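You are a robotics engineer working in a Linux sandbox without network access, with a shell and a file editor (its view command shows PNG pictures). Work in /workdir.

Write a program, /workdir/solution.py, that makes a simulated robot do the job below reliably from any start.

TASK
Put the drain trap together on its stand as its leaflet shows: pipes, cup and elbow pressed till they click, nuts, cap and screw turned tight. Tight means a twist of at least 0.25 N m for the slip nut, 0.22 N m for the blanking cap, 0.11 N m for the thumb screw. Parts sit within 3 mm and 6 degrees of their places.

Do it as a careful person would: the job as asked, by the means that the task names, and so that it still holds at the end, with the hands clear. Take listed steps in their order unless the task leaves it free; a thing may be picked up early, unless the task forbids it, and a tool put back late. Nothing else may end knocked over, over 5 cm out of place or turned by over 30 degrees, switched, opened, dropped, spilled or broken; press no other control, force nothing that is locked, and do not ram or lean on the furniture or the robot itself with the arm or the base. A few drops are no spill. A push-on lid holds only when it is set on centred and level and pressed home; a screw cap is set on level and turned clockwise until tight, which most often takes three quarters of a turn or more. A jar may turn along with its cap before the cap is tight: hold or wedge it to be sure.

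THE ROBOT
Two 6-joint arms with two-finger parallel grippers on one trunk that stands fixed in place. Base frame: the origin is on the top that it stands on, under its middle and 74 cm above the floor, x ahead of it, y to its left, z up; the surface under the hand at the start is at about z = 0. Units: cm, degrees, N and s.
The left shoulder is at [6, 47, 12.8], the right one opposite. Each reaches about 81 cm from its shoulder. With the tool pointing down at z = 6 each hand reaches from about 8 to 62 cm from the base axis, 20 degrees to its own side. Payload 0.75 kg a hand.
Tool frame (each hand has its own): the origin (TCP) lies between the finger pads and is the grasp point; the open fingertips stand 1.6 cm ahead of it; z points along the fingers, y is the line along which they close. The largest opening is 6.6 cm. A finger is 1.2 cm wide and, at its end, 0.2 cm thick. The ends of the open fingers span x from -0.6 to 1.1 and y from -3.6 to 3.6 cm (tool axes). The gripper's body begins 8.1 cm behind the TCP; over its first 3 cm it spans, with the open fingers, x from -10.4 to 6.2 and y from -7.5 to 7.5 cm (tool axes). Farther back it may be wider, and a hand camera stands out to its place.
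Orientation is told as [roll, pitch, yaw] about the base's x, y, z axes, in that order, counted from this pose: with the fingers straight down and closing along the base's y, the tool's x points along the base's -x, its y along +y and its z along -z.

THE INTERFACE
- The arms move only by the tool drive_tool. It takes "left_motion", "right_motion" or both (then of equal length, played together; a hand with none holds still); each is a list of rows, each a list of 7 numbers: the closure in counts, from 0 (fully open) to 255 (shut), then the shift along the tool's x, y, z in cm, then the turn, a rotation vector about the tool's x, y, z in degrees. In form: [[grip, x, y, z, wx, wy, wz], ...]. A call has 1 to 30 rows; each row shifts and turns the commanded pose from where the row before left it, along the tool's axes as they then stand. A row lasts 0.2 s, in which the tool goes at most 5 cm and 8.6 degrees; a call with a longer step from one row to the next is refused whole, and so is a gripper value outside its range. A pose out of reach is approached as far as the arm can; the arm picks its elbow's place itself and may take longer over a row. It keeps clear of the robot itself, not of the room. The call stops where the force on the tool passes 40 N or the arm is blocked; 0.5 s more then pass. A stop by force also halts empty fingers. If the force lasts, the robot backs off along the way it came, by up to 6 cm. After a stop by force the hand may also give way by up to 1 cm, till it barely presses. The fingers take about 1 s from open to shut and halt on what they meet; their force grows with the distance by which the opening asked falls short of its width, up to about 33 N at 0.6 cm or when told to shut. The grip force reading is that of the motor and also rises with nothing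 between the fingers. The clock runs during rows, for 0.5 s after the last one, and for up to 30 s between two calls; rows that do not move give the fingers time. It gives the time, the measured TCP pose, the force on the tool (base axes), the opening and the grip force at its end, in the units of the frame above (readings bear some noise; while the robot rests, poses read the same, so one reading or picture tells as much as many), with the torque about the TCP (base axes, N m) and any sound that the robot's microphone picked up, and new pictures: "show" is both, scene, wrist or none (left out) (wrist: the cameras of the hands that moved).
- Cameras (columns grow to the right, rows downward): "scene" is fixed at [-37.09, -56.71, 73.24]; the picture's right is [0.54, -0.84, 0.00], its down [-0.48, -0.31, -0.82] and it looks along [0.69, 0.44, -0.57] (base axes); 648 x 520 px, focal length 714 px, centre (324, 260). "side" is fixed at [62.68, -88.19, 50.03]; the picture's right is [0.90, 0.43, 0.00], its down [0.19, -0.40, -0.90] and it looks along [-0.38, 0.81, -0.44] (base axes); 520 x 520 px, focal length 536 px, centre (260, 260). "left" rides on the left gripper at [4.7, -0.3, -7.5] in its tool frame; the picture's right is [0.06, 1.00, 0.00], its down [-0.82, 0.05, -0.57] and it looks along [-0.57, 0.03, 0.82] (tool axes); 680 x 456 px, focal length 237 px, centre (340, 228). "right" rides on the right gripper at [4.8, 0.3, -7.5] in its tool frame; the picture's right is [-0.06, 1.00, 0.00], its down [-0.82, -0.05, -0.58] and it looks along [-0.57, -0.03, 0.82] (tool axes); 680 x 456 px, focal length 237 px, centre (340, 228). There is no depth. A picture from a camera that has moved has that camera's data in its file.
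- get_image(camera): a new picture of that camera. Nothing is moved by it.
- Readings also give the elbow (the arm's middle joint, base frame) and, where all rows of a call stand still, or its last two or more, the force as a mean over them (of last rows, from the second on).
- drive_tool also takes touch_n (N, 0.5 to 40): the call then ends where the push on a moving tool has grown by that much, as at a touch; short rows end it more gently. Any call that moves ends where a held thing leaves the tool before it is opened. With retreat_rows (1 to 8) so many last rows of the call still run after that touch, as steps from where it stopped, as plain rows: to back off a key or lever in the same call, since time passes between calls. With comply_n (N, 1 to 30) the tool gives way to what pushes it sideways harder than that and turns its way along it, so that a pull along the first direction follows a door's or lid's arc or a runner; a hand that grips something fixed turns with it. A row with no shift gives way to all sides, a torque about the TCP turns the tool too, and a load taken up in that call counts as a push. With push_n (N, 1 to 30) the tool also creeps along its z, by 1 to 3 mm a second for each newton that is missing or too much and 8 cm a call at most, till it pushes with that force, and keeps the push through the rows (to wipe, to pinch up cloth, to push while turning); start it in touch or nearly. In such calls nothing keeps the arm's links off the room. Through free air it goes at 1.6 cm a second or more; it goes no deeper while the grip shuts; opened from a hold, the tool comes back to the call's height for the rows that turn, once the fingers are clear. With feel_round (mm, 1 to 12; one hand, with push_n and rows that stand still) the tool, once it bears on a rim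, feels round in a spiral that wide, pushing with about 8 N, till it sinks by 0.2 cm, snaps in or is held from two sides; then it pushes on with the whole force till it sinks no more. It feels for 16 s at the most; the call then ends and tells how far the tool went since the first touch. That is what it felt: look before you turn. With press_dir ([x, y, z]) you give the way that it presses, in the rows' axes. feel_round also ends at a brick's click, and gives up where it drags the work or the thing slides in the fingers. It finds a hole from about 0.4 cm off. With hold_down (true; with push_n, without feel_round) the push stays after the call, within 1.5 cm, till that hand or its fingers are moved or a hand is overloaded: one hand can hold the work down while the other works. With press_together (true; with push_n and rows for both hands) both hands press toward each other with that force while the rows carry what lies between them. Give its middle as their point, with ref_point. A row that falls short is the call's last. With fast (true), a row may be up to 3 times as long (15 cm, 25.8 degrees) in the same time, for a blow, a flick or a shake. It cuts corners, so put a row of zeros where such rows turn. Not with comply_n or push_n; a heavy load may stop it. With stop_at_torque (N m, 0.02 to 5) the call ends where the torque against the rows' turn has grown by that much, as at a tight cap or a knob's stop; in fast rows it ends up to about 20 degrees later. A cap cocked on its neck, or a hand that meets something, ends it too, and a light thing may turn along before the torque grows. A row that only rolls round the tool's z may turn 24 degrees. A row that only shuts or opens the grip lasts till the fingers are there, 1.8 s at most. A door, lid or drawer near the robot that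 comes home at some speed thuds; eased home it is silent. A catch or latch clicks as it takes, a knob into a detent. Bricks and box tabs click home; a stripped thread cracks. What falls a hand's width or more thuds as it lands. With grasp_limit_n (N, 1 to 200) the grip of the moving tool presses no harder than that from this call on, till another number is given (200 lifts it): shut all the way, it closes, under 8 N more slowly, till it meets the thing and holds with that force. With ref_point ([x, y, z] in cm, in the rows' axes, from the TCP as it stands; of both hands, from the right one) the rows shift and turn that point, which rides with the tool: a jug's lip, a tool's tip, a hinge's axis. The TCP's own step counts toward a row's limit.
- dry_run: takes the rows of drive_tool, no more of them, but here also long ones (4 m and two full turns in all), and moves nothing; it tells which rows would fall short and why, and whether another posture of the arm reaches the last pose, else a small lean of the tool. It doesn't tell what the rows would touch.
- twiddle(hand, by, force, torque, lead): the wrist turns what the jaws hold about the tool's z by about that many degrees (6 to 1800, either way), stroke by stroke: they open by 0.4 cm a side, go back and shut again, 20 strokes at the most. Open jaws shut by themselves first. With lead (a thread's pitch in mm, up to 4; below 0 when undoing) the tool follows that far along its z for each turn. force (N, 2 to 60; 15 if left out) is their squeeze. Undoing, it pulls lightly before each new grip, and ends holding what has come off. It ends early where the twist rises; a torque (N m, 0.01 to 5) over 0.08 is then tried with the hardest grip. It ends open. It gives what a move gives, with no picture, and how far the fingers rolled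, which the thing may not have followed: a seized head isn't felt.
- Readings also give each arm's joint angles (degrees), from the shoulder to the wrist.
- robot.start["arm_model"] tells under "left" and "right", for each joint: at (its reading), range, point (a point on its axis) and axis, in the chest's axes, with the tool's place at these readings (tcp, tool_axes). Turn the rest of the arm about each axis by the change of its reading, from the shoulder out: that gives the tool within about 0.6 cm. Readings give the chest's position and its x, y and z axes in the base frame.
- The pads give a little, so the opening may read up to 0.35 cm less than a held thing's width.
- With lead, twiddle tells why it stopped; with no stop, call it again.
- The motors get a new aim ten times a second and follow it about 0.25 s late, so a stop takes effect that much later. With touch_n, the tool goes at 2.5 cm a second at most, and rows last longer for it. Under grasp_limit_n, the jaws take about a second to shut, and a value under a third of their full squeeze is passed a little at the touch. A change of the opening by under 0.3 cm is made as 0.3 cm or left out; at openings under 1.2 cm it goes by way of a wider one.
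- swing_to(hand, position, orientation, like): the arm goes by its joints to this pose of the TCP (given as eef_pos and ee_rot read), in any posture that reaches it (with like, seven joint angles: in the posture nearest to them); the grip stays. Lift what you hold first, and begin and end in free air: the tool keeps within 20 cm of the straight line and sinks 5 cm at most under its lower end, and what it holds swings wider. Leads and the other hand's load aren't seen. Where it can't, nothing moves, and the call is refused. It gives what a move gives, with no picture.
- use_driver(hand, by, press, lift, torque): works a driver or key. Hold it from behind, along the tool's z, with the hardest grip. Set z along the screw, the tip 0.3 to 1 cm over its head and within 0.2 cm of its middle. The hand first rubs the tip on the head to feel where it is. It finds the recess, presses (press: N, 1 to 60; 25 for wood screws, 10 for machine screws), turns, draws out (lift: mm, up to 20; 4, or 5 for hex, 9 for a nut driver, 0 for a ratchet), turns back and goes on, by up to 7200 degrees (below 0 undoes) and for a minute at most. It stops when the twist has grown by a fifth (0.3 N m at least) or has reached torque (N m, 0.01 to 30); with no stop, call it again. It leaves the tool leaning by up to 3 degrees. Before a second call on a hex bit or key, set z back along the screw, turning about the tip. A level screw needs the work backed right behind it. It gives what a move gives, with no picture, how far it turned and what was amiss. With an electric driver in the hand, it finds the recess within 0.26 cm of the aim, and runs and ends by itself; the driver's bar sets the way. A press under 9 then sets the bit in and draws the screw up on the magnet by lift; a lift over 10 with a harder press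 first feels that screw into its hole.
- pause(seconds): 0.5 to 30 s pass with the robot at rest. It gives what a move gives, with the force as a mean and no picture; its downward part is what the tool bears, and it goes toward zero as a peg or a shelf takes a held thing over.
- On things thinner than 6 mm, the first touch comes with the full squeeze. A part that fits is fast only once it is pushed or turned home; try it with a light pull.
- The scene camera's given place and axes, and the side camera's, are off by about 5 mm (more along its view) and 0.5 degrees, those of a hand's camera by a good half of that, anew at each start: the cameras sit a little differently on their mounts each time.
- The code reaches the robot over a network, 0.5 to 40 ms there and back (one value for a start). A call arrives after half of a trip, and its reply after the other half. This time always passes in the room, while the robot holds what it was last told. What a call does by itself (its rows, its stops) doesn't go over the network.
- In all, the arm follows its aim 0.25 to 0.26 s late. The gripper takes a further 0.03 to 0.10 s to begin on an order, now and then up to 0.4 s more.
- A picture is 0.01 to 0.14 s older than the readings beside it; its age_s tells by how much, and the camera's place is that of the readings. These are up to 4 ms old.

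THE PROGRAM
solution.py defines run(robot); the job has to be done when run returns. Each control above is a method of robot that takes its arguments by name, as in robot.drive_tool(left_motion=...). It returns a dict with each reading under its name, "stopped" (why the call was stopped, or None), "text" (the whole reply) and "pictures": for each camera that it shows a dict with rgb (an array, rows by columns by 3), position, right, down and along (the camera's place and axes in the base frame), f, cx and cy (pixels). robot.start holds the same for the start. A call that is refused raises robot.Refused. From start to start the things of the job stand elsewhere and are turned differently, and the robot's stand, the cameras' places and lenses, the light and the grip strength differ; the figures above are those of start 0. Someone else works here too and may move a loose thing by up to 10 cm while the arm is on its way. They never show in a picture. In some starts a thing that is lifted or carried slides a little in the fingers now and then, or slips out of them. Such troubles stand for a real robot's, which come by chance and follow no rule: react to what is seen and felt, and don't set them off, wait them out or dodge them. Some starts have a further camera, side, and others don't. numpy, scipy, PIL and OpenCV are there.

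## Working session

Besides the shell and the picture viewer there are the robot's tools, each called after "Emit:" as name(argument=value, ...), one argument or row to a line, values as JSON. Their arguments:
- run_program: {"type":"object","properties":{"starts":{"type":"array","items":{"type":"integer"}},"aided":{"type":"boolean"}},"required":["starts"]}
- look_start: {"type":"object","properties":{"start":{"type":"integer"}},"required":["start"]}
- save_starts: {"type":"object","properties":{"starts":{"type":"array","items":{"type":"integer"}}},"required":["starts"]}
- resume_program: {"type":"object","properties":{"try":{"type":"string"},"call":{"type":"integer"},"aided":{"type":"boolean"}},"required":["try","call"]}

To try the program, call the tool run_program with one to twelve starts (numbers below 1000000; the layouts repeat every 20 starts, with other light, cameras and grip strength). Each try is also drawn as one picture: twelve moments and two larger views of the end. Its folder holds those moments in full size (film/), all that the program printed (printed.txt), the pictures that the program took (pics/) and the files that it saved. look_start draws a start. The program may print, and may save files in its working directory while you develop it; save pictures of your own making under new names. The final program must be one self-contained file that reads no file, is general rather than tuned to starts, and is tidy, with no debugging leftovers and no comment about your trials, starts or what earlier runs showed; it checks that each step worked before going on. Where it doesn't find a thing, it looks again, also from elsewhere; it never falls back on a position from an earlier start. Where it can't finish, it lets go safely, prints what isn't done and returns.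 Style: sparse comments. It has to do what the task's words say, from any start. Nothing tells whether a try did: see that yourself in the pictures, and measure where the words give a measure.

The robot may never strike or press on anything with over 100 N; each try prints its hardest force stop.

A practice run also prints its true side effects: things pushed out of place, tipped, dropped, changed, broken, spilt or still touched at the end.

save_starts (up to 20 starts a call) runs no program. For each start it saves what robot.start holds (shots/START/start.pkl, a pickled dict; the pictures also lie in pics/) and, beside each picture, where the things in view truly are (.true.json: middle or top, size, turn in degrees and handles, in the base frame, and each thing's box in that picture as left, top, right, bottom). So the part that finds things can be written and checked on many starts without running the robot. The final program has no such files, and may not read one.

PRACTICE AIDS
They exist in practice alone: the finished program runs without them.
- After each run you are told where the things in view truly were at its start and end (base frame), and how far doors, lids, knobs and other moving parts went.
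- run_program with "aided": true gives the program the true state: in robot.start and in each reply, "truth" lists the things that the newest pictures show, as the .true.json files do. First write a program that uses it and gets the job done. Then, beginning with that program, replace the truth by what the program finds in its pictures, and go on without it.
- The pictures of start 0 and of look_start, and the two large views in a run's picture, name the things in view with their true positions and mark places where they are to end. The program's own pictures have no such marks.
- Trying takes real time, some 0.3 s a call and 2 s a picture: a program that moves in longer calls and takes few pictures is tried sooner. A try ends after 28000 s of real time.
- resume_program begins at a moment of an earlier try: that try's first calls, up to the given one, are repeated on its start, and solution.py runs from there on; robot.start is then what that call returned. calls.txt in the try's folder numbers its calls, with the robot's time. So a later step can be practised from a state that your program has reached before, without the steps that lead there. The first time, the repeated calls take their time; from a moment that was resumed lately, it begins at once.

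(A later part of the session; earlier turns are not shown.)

```bash
cd /workdir/src; cat j_plan.py k_handle.py
```

```text
# ---------------------------------------------------------------- choosing grips

HAND_OVER, RELAY = 2.0, 3.5
SPREAD_OPEN = 1.5


def rate(cell, arm, tools, width, solids, worth=None, graze=0.0):
    """What tool poses cost for nearness to the joints' limits and to obstacles."""
    joints = arm.inverse(tools)
    room = np.minimum(arm.room(joints), joints[:, 4] - 0.25)
    cost = np.full(len(tools), np.inf)
    use = (room > 0) & (True if worth is None else worth)
    for w in np.unique(width[use]):
        k = np.flatnonzero(use & (width == w))
        free = cell.free(arm, joints[k], solids, min(w, OPEN), False) + graze
        cost[k] = np.where(free > 0, 0.6 * np.exp(-free / 0.25) + 0.8 * np.exp(-room[k] / (8 * DEG)), np.inf)
    return cost


class Grips:
    """The ways to hold one part: tool poses in its frame, and what each costs from there to its seat."""

    def __init__(self, cell, part):
        self.cell, self.part = cell, part
        G = np.array([F @ pose((0, 0, 0.5 * abs(math.sin(tilt)) * bool(part.sink)), DOWN @ turns(1, tilt)) @ pose((0.11 * (0.1 - depth) - 0.12, 0, -depth))
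                      for F, _, depth in part.holds for tilt in part.tilts])
        width = np.repeat([w for _, w, _ in part.holds], len(part.tilts))
        balls = np.array([[apply(T @ pose((0, 0, -back)), hand_balls(w + 0.5)[0]) for back in np.arange(6) * 0.6] for T, w in zip(G, width)])
        fits = clearance(part.solids(np.eye(4)), balls, hand_balls(0)[1]).min(1) > -0.02
        self.G, self.width = G[fits], width[fits]
        self.shallow = np.repeat([2 * max(depth - part.holds[0][2], 0) for _, _, depth in part.holds], len(part.tilts))[fits]
        self.spun = np.array([pose(R=turns(2, a)) for a in part.spins])
        self.meetings = {}
        self.outlook = {arm: self.seat_costs(arm, self.G, self.width).min(1) + self.shallow for arm in cell.arms}
        self.fitter = min(cell.arms, key=lambda arm: self.outlook[arm].min())
        self.relay = RELAY + self.outlook[self.fitter].min()
        for _ in range(0 if part.sink else 2):
            self.outlook = {arm: np.minimum(self.outlook[arm], self.via(self.outlook[cell.other(arm)])) for arm in cell.arms}

    def seat_costs(self, arm, G, width):
        """For each grip and spin, the cost of taking the part down onto its seat."""
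        tools = (shifted(self.part.seat, (self.part.start + 0.25) * EZ) @ self.spun @ G[:, None]).reshape(-1, 4, 4)
        width, tilt = np.repeat(width, len(self.spun)), np.arccos(np.clip(-tools[:, 2, 2], -1, 1))
        solids = self.cell.obstacles(but=[self.part])
        cost = np.where(tilt < self.part.lean, 3 * tilt / self.part.lean, np.inf)
        for share, T in ((1, tools), (0.5, shifted(tools, (self.part.lift - self.part.start) * EZ))):
            for k in np.flatnonzero(np.isfinite(cost) & self.part.slender):
                leaned = arm.leaned(T[k])
                T[k], cost[k] = leaned, cost[k] + (apart(leaned, T[k])[1] / (7 * DEG)) ** 3
            cost += share * rate(self.cell, arm, T, width + 0.8, solids, cost < 12)
        return cost.reshape(len(G), -1)

    def meeting(self, G, width):
        """For a hand that holds the part by G, the cost of the other hand's coming to each grip and spin."""
        solids = hand_solids(G, width) + hand_solids(G, min(width + 1, OPEN))[-2:]
        cost = np.empty((len(self.G), len(self.spun)))
        for w in np.unique(self.width):
            centres, radii = hand_balls(min(w + SPREAD_OPEN, OPEN))
            tools = (self.spun @ self.G[self.width == w][:, None]).reshape(-1, 4, 4)
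            free = clearance(solids, spread_over(tools, centres), radii, 1.5).reshape(-1, len(self.spun))
            cost[self.width == w] = np.where(free > 0.25, HAND_OVER + 1.5 * np.exp(-free / 0.5), np.inf)
        return cost

    def via(self, onward):
        cost = np.full(len(self.G), np.inf)
        for k in np.argsort(onward)[:5]:
            if k not in self.meetings:
                self.meetings[k] = self.meeting(self.G[k], self.width[k]).min(1)
            cost = np.minimum(cost, onward[k] + self.meetings[k] + self.shallow)
        return cost

    def pick(self, arms, shun=()):
        """The best arm, grip and opening for taking the part from where it lies."""
        part, best = self.part, (np.inf,)
        grips = (self.spun @ self.G[:, None]).reshape(-1, 4, 4)
        tools, width = part.T @ grips, np.repeat(self.width, len(self.spun))
        lean, slant = np.arccos(np.clip(-tools[:, 2, 2], -1, 1)), np.abs(tools[:, 2, 1])
        solids = self.cell.obstacles(but=[part])
        for arm in arms:
            onward = np.minimum(np.repeat(self.outlook[arm], len(self.spun)), self.relay + 0.5 if part.T[2, 2] > 0.5 and len(arms) > 1 else 20)
            for spare, graze, penalty in ((SPREAD_OPEN, 0, 0), (0.8, 0, 0.8), (0.6, 0.3, 8)):
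                cost = rate(self.cell, arm, tools, width + spare, solids, (lean < 62 * DEG) & (slant < 0.62) & (onward + penalty < best[0]), graze)
                cost += 0.5 * rate(self.cell, arm, tools @ pose((0, 0, -5)), width + spare, solids, np.isfinite(cost))
                cost += 0.5 * rate(self.cell, arm, tools, width - 0.3, solids, np.isfinite(cost), graze)
                cost += onward + penalty + 0.7 * lean ** 2 + 1.5 * slant
                for hand, T in shun:
                    cost += 2.0 * (hand is arm) * np.exp(-np.linalg.norm(tools[:, :3, :3] - T[:3, :3], axis=(1, 2)) ** 2 / 0.3)
                k = int(np.argmin(cost))
                if cost[k] < best[0]:
                    best = cost[k], arm, grips[k], width[k], min(width[k] + spare, OPEN)
        if not np.isfinite(best[0]):
            raise Trouble("no grip reaches the " + part.name)
        return best[1:]

    def exchange(self, giver):
        """Where the giver is to hold the part, and the grip by which the other hand takes it."""
        cell, taker, held = self.cell, self.cell.other(giver), inv(self.part.in_hand)
        cost = self.meeting(held, giver.gap + 0.15) + np.minimum(self.outlook[taker], 20)[:, None]
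        count = 1500
        places = np.tile(np.eye(4), (count, 1, 1))
        places[:, :3, :3] = turns(2, cell.rng.uniform(-4, 4, count)) @ turns(1, np.arccos(cell.rng.uniform(0, 1, count))) @ turns(2, cell.rng.uniform(-4, 4, count)) @ DOWN
        middle = (giver.state[7] + taker.state[7]) / 2
        places[:, :3, 3] = cell.rng.uniform((-15, middle - 12, 7), (12, middle + 12, 18), (count, 3))
        solids, best = cell.obstacles(but=[self.part]), (np.inf,)
        giving = rate(self.cell, giver, places, np.full(count, giver.gap), solids) + 0.12 * places[:, 2, 3]
        giving += 0.5 * rate(self.cell, giver, places @ pose((0, 0, -6)), np.full(count, giver.gap + 1), solids, np.isfinite(giving))
        giving[clearance(solids, spread_over(places @ self.part.in_hand, self.part.skin[::3]), far=3.0) < 2.5] = np.inf
        for k in np.argsort(cost, axis=None)[:16]:
            i, j = np.unravel_index(k, cost.shape)
            if cost[i, j] + giving.min() >= best[0]:
                break
            G, width = self.spun[j] @ self.G[i], np.full(count, self.width[i] + SPREAD_OPEN)
            tools = places @ self.part.in_hand @ G
            total = cost[i, j] + giving + rate(self.cell, taker, tools, width, solids, np.isfinite(giving))
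            total += 0.5 * rate(self.cell, taker, tools @ pose((0, 0, -6)), width, solids, np.isfinite(total))
            for n in np.argsort(total)[:4]:
                if total[n] < best[0] and cell.free(taker, taker.inverse(tools[n][None] @ pose((0, 0, -6))), cell.arm_solids(giver, giver.inverse(places[n])))[0] > 1:
                    best = total[n], places[n], G, self.width[i]
        if not np.isfinite(best[0]):
            raise Trouble("the %s cannot be passed to the other hand" % self.part.name)
        return best[1:]

    def free_spot(self, arm, taker=None):
        """A pose in which this hand can set the held part down on free, level ground."""
        cell, part, count = self.cell, self.part, 2500
        flat = [R for R in postures(part) if wobble(part, pose((10, 20, resting(part, R, (10, 20))), R)) < 0.1 and R[2, 2] > -0.7]
        places = np.tile(np.eye(4), (count, 1, 1))
        places[:, :3, :3] = turns(2, cell.rng.uniform(-4, 4, count)) @ np.array(flat)[cell.rng.integers(len(flat), size=count)] @ self.spun[
            cell.rng.integers(len(self.spun), size=count), :3, :3]
        places[:, :2, 3] = xy = cell.rng.uniform((-15, -25), (16, 25), (count, 2))
        around = ground(xy[:, None] + (part.size + 0.7) * np.array([(1, 1), (1, -1), (-1, 1), (-1, -1)]))
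        places[:, 2, 3] = around[:, 0] - (places[:, 2, :3] @ part.skin.T).min(1)
        solids, tools = cell.obstacles(but=[part]), shifted(places @ inv(part.in_hand), 0.3 * EZ)
        room = clearance([solid for solid in solids if solid[0] not in (BOARD, TABLE)], spread_over(places, part.skin[::2]), far=3.0)
        width = np.full(count, arm.gap + 1.3)
        cost = rate(cell, arm, tools, width, solids, (np.ptp(around, axis=1) == 0) & (room > 1.5) & (tools[:, 2, 2] < -0.4))
        cost += rate(cell, arm, shifted(tools, 3 * EZ), width, solids, np.isfinite(cost))
        cost += 0.3 * (3 - room) + 0.7 * (around[:, 0] == 0) + (places[:, 2, 2] < 0.9) * (part.half < 2.5) + 0.02 * np.abs(xy[:, 1])
        if taker:
            cost += 0.5 * np.maximum(np.linalg.norm(xy - taker.state[6:8], axis=1) - 57, 0)
        if not np.isfinite(cost.min()):
            raise Trouble("there is no free spot for the " + part.name)
        return places[np.argmin(cost)]


# ---------------------------------------------------------------- taking, passing and carrying parts

class Handler(Finder):
    def watch(self, arm, part, doubt):
        """Looks for a part that is not in this hand, near where it should be."""
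        view = self.prepare(self.look(arm))
        blockers = SCREENS + STAND + self.part_solids([part]) + hand_solids(self.other(arm).tool, self.other(arm).gap)
        fit = search([view], edges_for(part.shapes, blockers), part.T, doubt, 1200, 3)
        fit.view = view
        note("watch", arm.name, part.name, view, fit, untwist(fit.T @ inv(part.T), part.T[:3, 3]))
        return fit

    def confirm(self, part, fit):
        """Makes sure that a loose part still lies as it did."""
        view, scene = fit.view, LANDMARKS + SCREENS + ROOM + self.part_solids([part])
        merit = evidence(part, fit, view, scene)
        rival = locate(part, [view], guesses(part, view, fit.T[:2, 3])[:8], scene)
        note("confirm", merit, rival.merit if rival else 0)
        if rival and rival.merit > max(1.25 * merit + 3, 5) and not alike(part, rival.T, fit.T, 3):
            part.T = rival.T
        elif merit < 1 or fit.score < 0.2:
            part.T = None
        elif not alike(part, fit.T, part.T, 5):
            part.T = fit.T
        else:
            return
        raise Trouble("the %s does not lie as it did" % part.name)

    def grab(self, arm, part, G, width, opening):
        """Comes to the part along the fingers, watching it, and closes on it."""
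        passed, arm.opening, arm.grip = self.other(arm).held is part, opening, counts(opening)
        ready = arm.leaned(part.T @ G @ pose((0, 0, -5.5)))
        self.travel(arm, ready)
        arm.settle(ready, 0.3, tries=2)
        for back, doubt in ((2.4, spread(0.4, 5) if passed else spread((0.5, 0.5, 0.2), 5)), (0, spread(0.15, 2))):
            fit = self.watch(arm, part, doubt)
            if not passed and not part.placed:
                self.confirm(part, fit)
            if fit.score > 0.2:
                part.T = pose(fit.T[:3, 3]) if part.placed else fit.T
            elif back:
                raise Trouble("the %s is not to be seen" % part.name)
            arm.glide(arm.leaned(part.T @ G @ pose((0, 0, -back))), 1.0, rest=1)
            if back:
                arm.settle(arm.leaned(part.T @ G @ pose((0, 0, -back))), 0.3, tries=2)
        off = apart(arm.tool, part.T @ G)[0]
        if off < 0.8:
            off = arm.settle(arm.leaned(part.T @ G), 0.13, tries=3)
        if off > 0.5:
            raise Trouble("the hand is held off the " + part.name)
        if part.sink:
            arm.glide(shifted(part.T @ G, -part.sink * EZ), 0.3, rest=2, touching=True)
            arm.relax()
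        T = inv(arm.tool) @ part.T
        reply = arm.fingers(0, part.squeeze)
        note("grab", off, arm.gap, width, reply)
        if abs(arm.gap - width + 0.1) > min(0.6, 0.5 * width):
            raise Trouble("the fingers missed the " + part.name)
        T[:3, :3] = align(T[:3, 2], T[:3, 2] * [1, 0, 1]) @ T[:3, :3] if abs(G[2, 1]) < 0.01 else T[:3, :3]
        T[1, 3] = inv(G)[1, 3]
        arm.hold(part, T)

    def check_hold(self, arm, doubt=1.0):
        """Looks at how the part lies in the fingers; gives the picture."""
        part, view = arm.held, self.look(arm)
        tool, edges_of = arm.tool, edges_for(part.shapes, SCREENS + MOUTH_SOLIDS + self.part_solids())
        shift, turn = np.array([0.2, 0.06, 0.2]), np.array([1.5, 4, 1.5]) * (0.25 if part.kind == "ring" else 1)
        fit = search([view], edges_of, tool @ part.in_hand, spread(shift * doubt, turn * doubt, tool[:3, :3]), 800, 3)
        slid = search([view], edges_of, tool @ part.in_hand, spread((0.6, 0.1, 0.6), (4, 14, 4), tool[:3, :3]), 3000, 4)
        note("hold", arm.name, part.name, view, fit, untwist(inv(tool) @ fit.T @ inv(part.in_hand), part.in_hand[:3, 3]), "wide", slid.score)
        if slid.score > fit.score + 0.08 and slid.count > 0.7 * fit.count:
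            fit = slid
            note("slid", untwist(inv(tool) @ fit.T @ inv(part.in_hand), part.in_hand[:3, 3]))
        if fit.score > 0.22:
            part.in_hand = inv(tool) @ fit.T
        return view

    def pick(self, grips, arms):
        part = grips.part
        part.T, self.landmarks = upright_spin(part, part.T), LANDMARKS
        arm, G, width, opening = grips.pick(arms, part.tried)
        part.tried.append((arm, part.T @ G))
        self.park(self.other(arm))
        arm.loosen()
        self.grab(arm, part, G, width, opening)
        arm.glide(arm.within_reach(shifted(arm.tool, 4.5 * EZ)), 1.0, rest=1)
        self.check_hold(arm)
        part.tried.pop()
        return arm

    def hand_over(self, grips, giver):
        part, taker = grips.part, self.other(giver)
        T, G, width = grips.exchange(giver)
        self.travel(giver, T)
        self.check_hold(giver)
        part.T = giver.tool @ part.in_hand
        self.grab(taker, part, G, width, min(width + SPREAD_OPEN, OPEN))
        giver.held = None
        self.let_go(giver, 1.2, 7)
        self.check_hold(taker)
        self.park(giver)
        return taker

    def let_go(self, arm, wider, back):
        if arm.held:
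            arm.held.T, arm.held = arm.tool @ arm.held.in_hand, None
        arm.opening = min(arm.gap + wider, OPEN)
        arm.fingers(arm.opening)
        arm.glide(arm.leaned(arm.tool @ pose((0, 0, -back))), 1.0, rest=1)

    def lay_down(self, grips, arm, taker=None):
        """Sets the held part down on a free spot, which the taker is to reach."""
        part, self.landmarks = arm.held, LANDMARKS
        T = grips.free_spot(arm, taker)
        self.park(self.other(arm))
        self.travel(arm, shifted(T, 3 * EZ) @ inv(part.in_hand))
        self.check_hold(arm)
        balls = apply(T @ inv(part.in_hand), hand_balls(arm.gap)[0])
        arm.glide(shifted(T, max((ground(balls) - balls[:, 2]).max(), 0) * EZ) @ inv(part.in_hand), 0.5, rest=2)
        self.let_go(arm, 1.2, 5.5)
        part.T[2, 3] = T[2, 3]
        part.T = self.watch(arm, part, spread((0.4, 0.4, 0.1), 4)).T

    def fetch(self, part):
        """Takes the part up, into a hand that can bring it to its seat. Gives that arm and the part's pose there."""
        grips = Grips(self, part)
        arm = next((arm for arm in self.arms if arm.held is part), None) or self.pick(grips, self.arms)
        for count in range(6):
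            held, other = inv(part.in_hand), self.other(arm)
            cost = grips.seat_costs(arm, held[None], np.array([arm.gap + 0.1]))[0]
            passing = np.inf if part.sink else (grips.meeting(held, arm.gap + 0.15).min(1) + grips.outlook[other]).min()
            relay = grips.relay if (arm.tool @ part.in_hand)[2, 2] > 0.5 or np.isinf(passing) else np.inf
            note("options", cost.min(), passing, relay)
            if cost.min() < min(passing, relay) + 0.3 + 0.5 * count ** 2:
                return arm, part.seat @ grips.spun[np.argmin(cost)]
            if passing < relay:
                arm = self.hand_over(grips, arm)
            else:
                self.lay_down(grips, arm, grips.fitter)
                arm = self.pick(grips, [grips.fitter])
        raise Trouble("no grip brings the %s to its place" % part.name)

    def withdraw(self, arm):
        """After a mishap: takes the hand clear of what it is near."""
        arm.relax()
        if arm.held and arm.held.placed:
            arm.held = None
        if not arm.held:
            arm.fingers(max(arm.opening, arm.gap))
        for way in ((arm.held.lift + 1) * EZ,) if arm.held else (-4 * arm.tool[:3, 2], 3 * EZ):
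            near = self.free(arm, arm.joints[None], self.obstacles(arm) + (UNSEEN if any(part.T is None for part in self.parts) else []))[0] < 1.2
            goal = arm.leaned(shifted(arm.tool, way))
            if near and arm.room(arm.inverse(goal)) > -3 * DEG:
                arm.glide(goal, 0.8, rest=1)
```

```bash
cd /workdir/src; cat l_fit.py m_job.py; cd ../dev; cat harness.py mk.sh x10.py lg.sh ed.py
```

```text
# ---------------------------------------------------------------- fitting parts

class Fitter(Handler):
    def at_stand(self, arm):
        self.park(self.other(arm))
        self.landmarks = STAND
        arm.loosen()

    def height(self, arm):
        return (arm.tool @ arm.held.in_hand)[2, 3] - arm.held.seat[2, 3]

    def aim_over(self, arm, seat):
        """Brings the held part just over its seat; gives the seat as it is seen from there."""
        part = arm.held
        self.at_stand(arm)
        self.travel(arm, arm.leaned(shifted(seat, (part.lift + 0.8) * EZ) @ inv(part.in_hand)))
        for height in (part.lift - 0.2, part.lift - 0.5, part.lift - 0.5):
            view, seen = self.check_hold(arm, 0.6), seat
            if part.host:
                blockers = SCREENS + MOUTH_SOLIDS + self.part_solids([part.host]) + part.solids(arm.tool @ part.in_hand)
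                fit = refine([view], edges_for(part.host.shapes, blockers), part.host.T, spread((0.1, 0.1, 0.03), 0.3), reach=3)
                seen = shifted(seat, (fit.T[:3, 3] - part.host.seat[:3, 3]) * [1, 1, 0]) if fit.score > 0.3 else seat
                note("host", fit, seen[:2, 3] - seat[:2, 3])
            foot = apply(part.in_hand, (0, 0, -part.half))
            off = norm((apply(arm.tool, foot) - seen[:3, 3])[:2])
            arm.settle(arm.leaned(shifted(seen, height * EZ) @ inv(part.in_hand), foot), 0.07, foot, (1, 1, 0.3))
            if off < 0.12 and height < part.lift - 0.3:
                break
        return seen

    def lower(self, arm, seat, goal):
        """Takes the held part straight down to a height over its seat; gives how far it stays short."""
        part, foot = arm.held, apply(arm.held.in_hand, (0, 0, -arm.held.half))
        for height in np.linspace(self.height(arm), goal, int(abs(self.height(arm) - goal) / 0.7) + 2)[1:]:
            reply = arm.glide(arm.leaned(shifted(seat, height * EZ) @ inv(part.in_hand), foot), 0.5, rest=2, touching=height < part.lift - 0.9)
            note("down", height, (arm.tool @ part.in_hand)[:3, 3] - seat[:3, 3], arm.force)
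            if reply["stopped"] or self.height(arm) > height + 0.55:
                break
        return self.height(arm) - goal

    def press(self, arm, force, feel=0):
        """Pushes straight down, feeling round for the way in if asked to; tells whether something clicked."""
        heard, options = len(self.sounds), {"feel_round": feel} if feel else {}
        arm.send([[arm.grip] + [0] * 6] * 12, push_n=force, press_dir=(-arm.tool[2, :3]).tolist(), **options)
        note("pressed", force, feel, self.height(arm) if arm.held else arm.tool[2, 3], arm.force)
        return "snap" in self.sounds[heard:]

    def set_in(self, arm, seat):
        """Takes the held part from over its seat down into it; tells whether it got there."""
        part, heard = arm.held, len(self.sounds)
        goal = part.start - 0.1
        if part.sink:
            goal = part.start + 0.05 - part.half - apply(inv(part.in_hand), hand_balls(0)[0])[:, 2].min()
        short = self.lower(arm, seat, goal)
        if part.kind == "push":
            for force, feel in ((16, 3), (30, 0), (30, 3), (30, 0)):
                if "snap" not in self.sounds[heard:] and (feel or self.height(arm) < 1.2):
                    self.press(arm, force, feel)
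            part.clicked = "snap" in self.sounds[heard:]
            arm.loosen()
        elif short > 0.4 and part.kind != "ring":
            self.press(arm, 8, 3)
        self.check_hold(arm)
        T = arm.tool @ part.in_hand
        off, tilt = norm(apply(T, (0, 0, -part.half))[:2] - seat[:2, 3]), angle(T[:3, 2], EZ)
        note("set", self.height(arm) - goal, off, tilt / DEG)
        return part.clicked or (self.height(arm) - goal < part.leeway and off < 0.4 and tilt < 12 * DEG)

    def put(self, part):
        """Fetches a part, sets it in its place, lets go and looks at how it sits."""
        arm, seat = self.fetch(part)
        note("held", part)
        for _ in range(3):
            if self.set_in(arm, self.aim_over(arm, seat)):
                break
            arm.relax()
            arm.glide(arm.leaned(shifted(arm.tool, max(part.lift - self.height(arm), 1) * EZ)), 0.7, rest=1)
        else:
            raise Trouble("the %s does not go in" % part.name)
        note("down", part)
        arm.relax()
        if part.slender:
            part.placed = True
            self.stroke(arm, part, min(LIMITS[5, 1] - arm.q[5], math.pi) / DEG - 5)
        arm.held = None
        part.T = shifted(seat, min(part.start, 1) * EZ)
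        self.let_go(arm, 0.95 if part.sink else 1.2, part.lift - part.start + 2)
        self.review(arm, part)
        note("put", part)

    def review(self, arm, part):
        """Looks at a part that has just been let go, and raises Trouble unless it is on its place."""
        fit, part.placed = self.watch(arm, part, spread((0.15, 0.15, 0.6), 3)), False
        scene = STAND + SCREENS + self.part_solids([part])
        if part.name == "pipe seal":
            shoulder = shifted(part.seat, (part.start - 1.4) * EZ)
            hooked = [shoulder @ pose(R=turns(2, a) @ turns(1, tilt * DEG)) for a in np.arange(8) * math.pi / 4 for tilt in (8, 22)]
            fits = [refine([fit.view], edges_for(part.shapes, scene), T, spread(0.2, 5)) for T in hooked + [part.seat]]
            merits = [evidence(part, other, fit.view, scene) for other in fits]
            part.T, part.placed = fits[int(np.argmax(merits))].T, max(merits) > 2
            note("seal", max(merits), merits[-1])
        else:
            off = fit.T[:3, 3] - part.seat[:3, 3]
            good = norm(off[:2]) < 0.45 and off[2] < min(part.start, 1) + part.leeway and angle(fit.T[:3, 2], EZ) < (25 if part.torque else 9) * DEG
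            part.T, part.placed = fit.T, part.clicked or (good and fit.score > 0.15)
            note("sits", off, angle(fit.T[:3, 2], EZ) / DEG, evidence(part, fit, fit.view, scene))
        if not part.placed:
            part.T = part.T if fit.score > 0.3 and part.name != "pipe seal" else None
            raise Trouble("the %s does not sit in its place" % part.name)

    def from_above(self, part, G, opening, sweeping):
        """The arm and the spin of the grip G along a fitted part's axis, and how far that grip can turn on."""
        G, best = np.array([pose(R=turns(2, -k * 15 * DEG)) @ G for k in range(24)]), (np.inf,)
        solids = self.obstacles(but=[part])
        for arm in self.arms:
            tools = [np.array([arm.leaned(T @ g) for g in G]) for T in (part.T, pose(part.seat[:3, 3], part.T[:3, :3]))]
            cost = np.maximum(*[rate(self, arm, T, np.full(len(G), opening), solids) for T in tools]) + 20 * angle(tools[1][0, :3, 2], -part.T[:3, 2])
            roll = arm.inverse(tools[0])[:, 5]
            for first, n in itertools.product(range(24), range(3, 18) if sweeping else (0,)):
                span = (first + np.arange(n + 1)) % 24
                value = cost[span].max() + 2.0 / max(n, 1)
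                if roll[span[-1]] >= roll[first] and value < best[0]:
                    best = value, arm, G[first], n * 15
        if not np.isfinite(best[0]):
            raise Trouble("no hand reaches the %s from above" % part.name)
        return best[1:]

    def press_home(self, part):
        """Presses on a fitted part with the fingertips."""
        height, gap, closing = part.top
        part.T = part.seat.copy()
        arm, G, _ = self.from_above(part, pose((0, 0, height - part.half + 2.0), DOWN) @ pose((-0.33, 0, 0)), gap + 0.3, False)
        self.at_stand(arm)
        arm.opening, arm.grip = gap, counts(gap)
        self.travel(arm, arm.leaned(shifted(part.T @ G, 3.5 * EZ)))
        for back in (1.6, 0):
            self.look(arm)
            arm.settle(arm.leaned(shifted(part.T @ G, back * EZ)), 0.08, (0, 0, 1.5), (1, 1, 0.3))
        if closing:
            arm.fingers(0, 10)
        part.clicked = self.press(arm, 30) or part.clicked
        arm.relax()
        self.let_go(arm, 0.8 * closing, 4)
        arm.loosen()
        off = self.watch(arm, part, spread((0.1, 0.1, 0.5), 2)).T[:3, 3] - part.seat[:3, 3]
        if off[2] > 0.3 and not part.clicked:
            raise Trouble("the %s does not click home" % part.name)

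    def stroke(self, arm, part, sweep):
        """Turns the held part on by up to sweep degrees; tells whether it has come tight."""
        arm.glide(shifted(arm.tool, -0.15 * EZ), touching=True)
        start, below = arm.q[5], self.height(arm)
        reply = arm.roll(max(sweep, 6), 12 if below > 0.45 else 6, stop_at_torque=0.07 + 0.3 * part.torque)
        note("stroke", (arm.q[5] - start) / DEG, self.height(arm), arm.force, arm.twist)
        twists = []
        while reply["stopped"] and len(twists) < 14 and arm.room(arm.joints) > -3 * DEG:
            arm.roll(*[1.5 if max(twists, default=0) < 0.8 * part.torque else 0.7] * 2)
            twists.append(arm.twist)
            if len(twists) > 1 and sum(twists[-2:]) / 2 > 1.25 * part.torque + 0.06:
                break
        note("snug", np.array(twists))
        arm.relax()
        return len(twists) > 1 and sum(twists[-2:]) / 2 > 1.25 * part.torque + 0.06

    def tighten(self, part):
        F, width, depth = part.holds[0]
        part.T, opening = pose(part.T[:3, 3]), min(width + 1.3, OPEN)
        arm, G, sweep = self.from_above(part, F @ pose((0, 0, depth), DOWN), opening, True)
        self.at_stand(arm)
        self.grab(arm, part, G, width, opening)
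        for _ in range(int(2400 / sweep) + 3):
            start = arm.q[5]
            tight = self.stroke(arm, part, sweep)
            part.T, arm.held = pose((arm.tool @ part.in_hand)[:3, 3]), None
            arm.fingers(min(arm.gap + 1.1, OPEN))
            if tight:
                break
            arm.roll((start - arm.aim[5]) / DEG, 20)
            arm.loosen()
            fit = self.watch(arm, part, spread(0.15, 1.5))
            part.T = pose(fit.T[:3, 3]) if fit.score > 0.2 else part.T
            note("turning", part)
            arm.settle(arm.leaned(part.T @ G), 0.15, tries=3)
            arm.relax()
            arm.fingers(0)
            if abs(arm.gap - width) > 0.6:
                raise Trouble("the fingers missed the " + part.name)
            arm.hold(part, inv(arm.tool) @ part.T)
        self.let_go(arm, 0, part.lift + 1)
        arm.loosen()
        part.T = self.watch(arm, part, spread((0.15, 0.15, 0.3), 2)).T
        note("tight", part)
        if not tight or part.T[2, 3] - part.seat[2, 3] > 0.4:
            raise Trouble("the %s does not come down tight" % part.name)


# ---------------------------------------------------------------- the job

class Job(Fitter):
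    def steps(self):
        """The leaflet's order. Both nuts go on before either is turned, as they take the seals down."""
        washer, long_pipe, short_pipe, cap, seal, other_seal, nut, other_nut, cup, elbow, gasket, flange, screw, dome = self.parts
        return [(self.place, washer), (self.click, long_pipe), (self.click, short_pipe), (self.screw_on, cap), (self.place, seal),
                (self.place, other_seal), (self.place, nut), (self.place, other_nut), (self.screw_on, nut), (self.screw_on, other_nut),
                (self.click, cup), (self.click, elbow), (self.place, gasket), (self.place, flange), (self.screw_on, screw), (self.place, dome)]

    def place(self, part):
        if not part.placed:
            if all(arm.held is not part for arm in self.arms):
                if part.T is None:
                    self.survey()
                self.choose_twin(part)
                if part.T is None:
                    raise Trouble("the %s is not to be found" % part.name)
            self.put(part)

    def choose_twin(self, part):
        """Of two like parts, the inlet gets the one that lies on its side."""
        for twin in self.parts:
            if twin.name == part.name and twin is not part and not twin.placed and twin.T is not None:
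                if part.T is None or (twin.T[1, 3] - part.T[1, 3]) * (part.seat[1, 3] - twin.seat[1, 3]) > 0:
                    part.T, twin.T = twin.T, part.T

    def click(self, part):
        self.place(part)
        if not part.clicked:
            self.press_home(part)
        part.T, part.done = pose(part.seat[:3, 3], turns(2, math.atan2(part.T[1, 0], part.T[0, 0]))), True

    def screw_on(self, part):
        self.place(part)
        if not part.done:
            self.tighten(part)
        part.T, part.done = part.seat.copy(), True

    def mend(self, part):
        """A pop tells that a push fit has come loose; the top one of that stack is pressed again."""
        if "pop" in self.sounds:
            for mouth in (INLET, OUTLET):
                stack = [other for other in self.parts if other.clicked and other.done and norm((other.seat[:3, 3] - mouth)[:2]) < 1]
                if stack and norm((part.seat[:3, 3] - mouth)[:2]) < 8:
                    self.press_home(stack[-1])
        self.sounds.clear()

    def attempt(self, step, part):
        for count in range(8):
            try:
                if count:
                    self.recover(part, count)
                step(part)
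                return self.mend(part)
            except (Trouble, self.robot.Refused) as trouble:
                print("%s: %s" % (part.name, trouble))
                note("TROUBLE", str(trouble), part)
        raise Trouble("the %s could not be fitted" % part.name)

    def recover(self, part, count):
        for arm in sorted(self.arms, key=lambda arm: bool(arm.held)):
            self.withdraw(arm)
        holder = next((arm for arm in self.arms if arm.held), None)
        if holder and count % 2 == 0:
            self.lay_down(Grips(self, part), holder)
        elif not holder and not part.placed and count % 3 == 0:
            part.T = None

    def stand_clear(self):
        for arm in self.arms:
            try:
                self.withdraw(arm)
                if arm.held:
                    self.lay_down(Grips(self, arm.held), arm)
                self.park(arm)
            except (Trouble, self.robot.Refused) as trouble:
                print("While standing clear: %s" % trouble)


def run(robot):
    job = Job(robot)
    try:
        job.find_stand()
        for step, part in job.steps():
            job.attempt(step, part)
    except Trouble as trouble:
        print("Stopped: %s. Not done: %s." % (trouble, ", ".join(part.name for part in job.parts if not part.finished())))
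    job.stand_clear()


# ================= development harness
import pickle,json,glob,time,traceback
np.set_printoptions(precision=2,suppress=True,linewidth=200)
class Spy:
    def __init__(s,robot,n=0):
        s.r,s.n,s.start,s.Refused,s.t,s.truth=robot,n,robot.start,robot.Refused,0,None
    def __getattr__(s,name):
        def call(**k):
            s.n+=1
            try: r=getattr(s.r,name)(**k)
            except s.Refused as e: LOG.write('   #%d %s REFUSED %s\n'%(s.n,name,str(e)[:300]));raise
            s.t=r.get('t',s.t)
            if r.get('truth'): s.truth=r['truth']
            o={a:b for a,b in k.items() if 'motion' not in a and a not in('hand','seconds','stop_at_torque','press_dir','show','grasp_limit_n','position','orientation','like')}
            extra=[l for l in r.get('text','').split('\n') if not l.startswith(('left_','right_','t:','chest')) and 'joints allow a turn' not in l and not l.startswith('stops so far')]
            if name!='get_image' and (extra or o): LOG.write('   #%d t%.0f %s %s: %s\n'%(s.n,s.t,name,o or '',' | '.join(extra).replace('; the commanded pose is now the measured one','')[:500]));LOG.flush()
            return r
        return call
LOG=open('log.txt','w');VIEWS=open('views.pkl','wb');JOB=[None]
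def note(*words):
    out=[];rec={}
    if isinstance(words[-1],Part):
        tell(JOB[0],words[-1],' '.join('%.0f'%w if isinstance(w,float) else str(w) for w in words[:-1]))
        if words[0]=='held': checkpoint(JOB[0],'%s%d'%(words[0],JOB[0].parts.index(words[-1])))
        return
    for w in words:
        if isinstance(w,View): rec['view']=w;out.append('sure %.2f'%getattr(w,'sure',0))
        elif isinstance(w,Fit): rec['fit']=w;out.append('score %.2f n%d'%(w.score,w.count))
        elif isinstance(w,dict) and 'text' in w: out.append('F %s %s'%(w['left_finger_force'],w['right_finger_force']))
        elif isinstance(w,np.ndarray) and w.shape==(6,) and words[0]!='snug': out.append('%s %s'%(w[:3].round(2),(w[3:]/DEG).round(1)))
        elif isinstance(w,(float,np.floating)): out.append('%.2f'%w)
        else: out.append(str(w))
    job=JOB[0];LOG.write('#%d '%job.robot.n+' '.join(out)+'\n');LOG.flush()
    if 'view' in rec:
        v=rec['view'];pickle.dump(dict(n=job.robot.n,words=[w for w in words if isinstance(w,str)],png=cv2.imencode('.jpg',v.rgb,[1,95,cv2.IMWRITE_JPEG_SAMPLING_FACTOR,cv2.IMWRITE_JPEG_SAMPLING_FACTOR_444])[1],arm=v.arm.name,wood=v.arm.wood,T=v.T,free=np.packbits(v.free),f=v.f,c=v.c,sure=getattr(v,'sure',0),
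            fit=rec['fit'].T if 'fit' in rec else None,score=rec['fit'].score if 'fit' in rec else 0,tools={a.name:(a.tool,a.gap) for a in job.arms},parts=[(p.T,p.done,p.placed,p.in_hand) for p in job.parts]),VIEWS);VIEWS.flush()
def checkpoint(job,tag):
    keep=lambda d:{k:v for k,v in d.items() if k not in('robot','held','sounds')}
    st={k:v for k,v in job.robot.start.items() if k!='truth'}
    if not os.path.exists('start.pkl'): pickle.dump(st,open('start.pkl','wb'))
    pickle.dump(dict(n=job.robot.n,arms=[keep(a.__dict__) for a in job.arms],held=[job.parts.index(a.held) if a.held else None for a in job.arms],
        parts=[{k:v for k,v in p.__dict__.items() if k in STATE} for p in job.parts],base=job.fixed[-1][1]@inv(job.fixed[-1][0].at)),open('ck_%s.pkl'%tag,'wb'))
    LOG.write('== checkpoint %s at call %d, t %.0f, cpu %.0f\n'%(tag,job.robot.n,job.robot.t,time.process_time()));LOG.flush()
STATE=('T','in_hand','done','placed','clicked')
def begin(robot,make,resume=None):
    spy=Spy(robot)
    if resume:
        run_,tag=resume;ck=pickle.load(open('/workdir/runs/%s/ck_%s.pkl'%(run_,tag),'rb'));spy.start=pickle.load(open('/workdir/runs/%s/start.pkl'%run_,'rb'))
    job=JOB[0]=make(spy)
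    if resume:
        spy.n=ck['n']
        for a,d,h in zip(job.arms,ck['arms'],ck['held']): a.__dict__.update({'adrift':True,**d});a.held=None if h is None else job.parts[h]
        for p,d in zip(job.parts,ck['parts']): p.__dict__.update({k:v for k,v in d.items() if k!='seat' or d['done']})
        feet=[rod(a.shoulder*[1,1,0],a.shoulder*[1,1,.2],11) for a in job.arms]
        job.fixed=job.fixed+place([rod((0,0,0),(0,0,12),7),rod((0,0,6),(-22,0,60),4)]+feet,ck['base'])
    return job
def truth_of(s):
    out=[]
    for f in glob.glob(f'/workdir/shots/{s%20}/pics/*.true.json'):
        j=json.load(open(f))
        for t in (j if isinstance(j,list) else j['things']):
            if not any(o['name']==t['name'] and o['centre']==t['centre'] for o in out): out.append(t)
    by={t['name']:np.array(t['centre']) for t in out}
    c=(by['waste gasket']-[-3.5,20,0] if 'waste gasket' in by else by['trap stand'])*[1,1,0]
    return [dict(t,centre=np.array(t['centre'])-c) for t in out],c
START=int(os.getcwd().split('start')[-1].split('_')[0]) if 'start' in os.getcwd() else int(os.environ.get('START',7))
def tell(job,part,tag=''):
    c=truth_of(START)[1]
    held=next((a for a in job.arms if a.held is part),None);T=held.tool@part.in_hand if held else part.T
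    ts=[dict(t,centre=t['centre']-c) for t in job.robot.truth or [] if t['name']==part.name]
    if tag.startswith('found') and not any(p.placed for p in job.parts): ts=ts or [t for t in truth_of(START)[0] if t['name']==part.name]+ts
    if tag.startswith('found'): ts=[t for t in truth_of(START)[0] if t['name']==part.name]
    if T is None: return note('TRUE',tag,part.name,'unknown',*[t['centre'] for t in ts],'')
    if not ts: return note('TRUE',tag,part.name,'believed',T[:3,3],'')
    t=min(ts,key=lambda t:norm(t['centre']-T[:3,3]))
    note('TRUE',tag,part.name,t['centre'],'tilt',t['tilt'],'yaw',t['yaw'],'believed',T[:3,3],'tilt %.0f'%(angle(T[:3,2],EZ)/DEG))
MOVES=open('moves.pkl','wb');_follow=Arm.follow
def _logged(self,path,rest=0,**o):
    e=dict(arm=self.name,n=self.robot.n,q0=self.q.copy(),aim0=self.aim.copy(),slack=self.slack.copy(),path=np.asarray(path)-self.state[:6],rest=rest,o=o,adrift=self.adrift,t0=self.robot.t)
    r=_follow(self,path,rest,**o);e.update(q1=self.q.copy(),aim1=self.aim.copy(),t1=self.robot.t,stopped=r['stopped'],force=self.force,torque=r[self.name+'_torque']);pickle.dump(e,MOVES);MOVES.flush();return r
Arm.follow=_logged
def guarded(f):
    def run(robot):
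        try: f(robot)
        except Exception: t=traceback.format_exc();LOG.write(t[-900:]);LOG.flush();print(t.strip().split('\n')[-1])
    return run
#!/bin/bash
# mk.sh NAME [run tag]
cd /workdir; { cat src/[a-y]_*.py dev/harness.py; if [ -n "$2" ]; then echo "RESUME=('$2','$3')"; else echo "RESUME=None"; fi; cat dev/$1.py; } > solution.py; python3 -c "compile(open('solution.py').read(),'s','exec')"
if [ -n "$2" ]; then grep "checkpoint $3 " runs/$2/log.txt; fi

@guarded
def run(robot):
    job=begin(robot,Job,RESUME)
    try:
        if not RESUME: job.find_stand()
        for k,(step,part) in enumerate(job.steps()):
            if RESUME and (part.finished() or step==job.place and part.placed): continue
            job.attempt(step,part);checkpoint(job,'step%d'%k)
    except Trouble as t: print('STOPPED',t);note('STOPPED',str(t))
    job.stand_clear();checkpoint(job,'end')
    if job.robot.truth: job.robot.get_image(camera='scene');[tell(job,p,'END') for p in job.parts]
#!/bin/bash
# lg.sh RUN [pattern]: short log
grep -v '^  File\|^    [ a-z~^]\|Traceback\|checkpoint \(held\|over\|put\)' /workdir/runs/$1*/log.txt | grep "${2:-.}" | sed 's/ seat \[[^]]*\]//; s/  */ /g; s/\[ /[/g; s/drive_tool //; s/(the readings are from after the stop)//' | cut -c1-${3:-190}
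def sub(f,a,b,n=1):
    f='/workdir/'+(f if '/' in f else [p for p in __import__('glob').glob('/workdir/src/'+f+'_*')][0][9:])
    s=open(f).read();assert a in s,(f,a);open(f,'w').write(s.replace(a,b,n))
```

```bash
cd /workdir; for s in 7 4; do echo "== $s"; awk '/TRUE put waste flange/{f=1} f' runs/033_start$s/log.txt | grep -v "checkpoint\|spot\|found\|pegged" | sed 's/  */ /g; s/\[ /[/g; s/drive_tool //' | cut -c1-200 | head -48; done; grep -h "TRUE put outlet elbow" runs/033_*/log.txt | cut -c1-150
```

```text
== 7
#904 TRUE put waste flange [1.2 1.2 19.9] tilt 8 yaw -127.00 believed [0.05 1.14 19.88] tilt 2
#907 watch right thumb screw sure 0.20 score 0.41 n90 [-0.94 1.04 -0.02] [-1.4 1.4 4.9]
#907 confirm 10.15 8.91
#907 TRUE TROUBLE the thumb screw does not lie as it did thumb screw [20.7 -5.1 0.9] tilt 90 yaw 35.00 believed [19.96 -3.99 0.8 ] tilt 91
#914 watch right thumb screw sure 0.33 score 0.41 n91 [0.61 -0.62 0.01] [-0.1 0. -1.4]
#914 confirm 10.29 10.05
#918 watch right thumb screw sure 0.39 score 0.39 n115 [-0.01 -0.15 0.04] [0.7 -0.9 -0.3]
#918 confirm 10.38 10.13
#923 grab 0.24 1.65 1.74 F 0.0 33.1
#925 hold right thumb screw sure 0.39 score 0.44 n95 [0.02 0.02 -0.05] [-0.3 -2.3 0.5] wide 0.43
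#925 options inf 5.74 inf
#927 hold right thumb screw sure 0.26 score 0.59 n96 [0.04 -0.02 -0.06] [-0.2 -0.1 0.2] wide 0.59
#930 watch left thumb screw sure 0.41 score 0.57 n104 [0.12 -0.06 -0.06] [0.8 -0.7 -1.2]
#933 watch left thumb screw sure 0.47 score 0.55 n132 [-0.01 -0.06 0.05] [1.8 -0.9 0.5]
#937 grab 0.12 1.05 1.12 F 33.4 33.0
#940 hold left thumb screw sure 0.61 score 0.62 n57 [-0.17 0.01 0.07] [0.6 -0.7 0.3] wide 0.59
#942 options inf 2.60 inf
#944 hold left thumb screw sure 0.78 score 0.61 n72 [-0.01 0.02 0.06] [0.2 -1. 0.1] wide 0.58
#947 watch right thumb screw sure 0.31 score 0.51 n56 [0.17 -0.19 0.37] [2. -0.3 -3.5]
#949 watch right thumb screw sure 0.36 score 0.45 n76 [0.08 0.07 0.04] [0.7 -0.2 -0.1]
#954 grab 0.18 1.65 1.74 F 33.1 33.0
#957 hold right thumb screw sure 0.51 score 0.61 n57 [-0.15 -0.01 0.16] [0.7 3.8 -0. ] wide 0.60
#958 options 1.98 5.57 inf
#958 TRUE held thumb screw [10.6 -5.4 10.7] tilt 91 yaw -12.00 believed [10.69 -5.4 10.64] tilt 93
#961 hold right thumb screw sure 0.44 score 0.41 n60 [0.09 0.02 0.11] [-0.3 2.8 0. ] wide 0.44
#961 host score 0.50 n99 [0.13 -0.02]
#966 hold right thumb screw sure 0.48 score 0.52 n61 [0. -0. 0.02] [-0. 0.8 0. ] wide 0.52
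#966 host score 0.40 n113 [0.1 0.01]
#971 hold right thumb screw sure 0.47 score 0.51 n61 [-0.02 -0.01 0.04] [0.2 0.5 -0. ] wide 0.50
#971 host score 0.41 n117 [0.08 -0.01]
#972 down 1.08 [-0.03 -0.05 1.04] [7.91 13.08 5.17]
#973 down 0.50 [-0.06 0. 0.77] [8.09 12.58 6.4 ]
#974 hold right thumb screw sure 0.45 score 0.56 n56 [-0.02 0.02 0.04] [-0.4 0.5 0.1] wide 0.60
#974 set 0.22 0.05 0.52
#974 TRUE down thumb screw [1.2 1.1 21.3] tilt 0 yaw 70.00 believed [0.13 1.1 21.07] tilt 1
#977 stroke 166.03 0.82 [5.71 9.02 3.27] 0.02
#977 snug []
#981 watch right thumb screw sure 0.52 score 0.41 n51 [-0.32 0.28 -0.54] [-4.2 -1.9 0.1]
#981 sits [-0.32 0.28 0.06] 4.61 -7.11
#981 TRUE put thumb screw [-31. -3.5 0.9] tilt 90 yaw 5.00 believed [-0.32 1.35 20.41] tilt 5
 #982 t1600 : heard: thud
#985 watch right thumb screw sure 0.57 score 0.46 n51 [1.11 -0.39 -0.1 ] [-1.4 1.6 0.4]
#988 watch right thumb screw sure 0.59 score 0.27 n64 [0.04 -0.17 -0.01] [0.6 0.7 -0. ]
#991 grab 0.10 0.00 1.74 F 0.2 22.1
#991 TRUE TROUBLE the fingers missed the thumb screw thumb screw [-15.2 22.3 -73.1] tilt 90 yaw 129.00 believed [0.84 0.8 20.31] tilt 0
#1000 watch right thumb screw sure 0.61 score 0.29 n54 [-0.43 0.82 0.03] [2.7 -4.1 0. ]
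#1003 watch right thumb screw sure 0.59 score 0.28 n63 [0.25 0.07 -0.13] [-1.6 2. 0. ]
#1008 grab 0.10 0.00 1.74 F 0.1 26.1
== 4
#788 TRUE put outlet elbow [ 0.1 -8.4 16.2] tilt 0 yaw -90.00 believed [ 0.06 -7.36 16.24] tilt 1
#868 TRUE put outlet elbow [ 0.1 -8.1 16.2] tilt 0 yaw -86.00 believed [ 0.   -7.46 16.25] tilt 0
#1042 TRUE put outlet elbow [ 0.1 -8.1 16.2] tilt 0 yaw -89.00 believed [ 0.02 -7.39 16.09] tilt 0
#817 TRUE put outlet elbow [ 0.4 -7.7 16.3] tilt 0 yaw -84.00 believed [-0.04 -7.44 16.36] tilt 0
```

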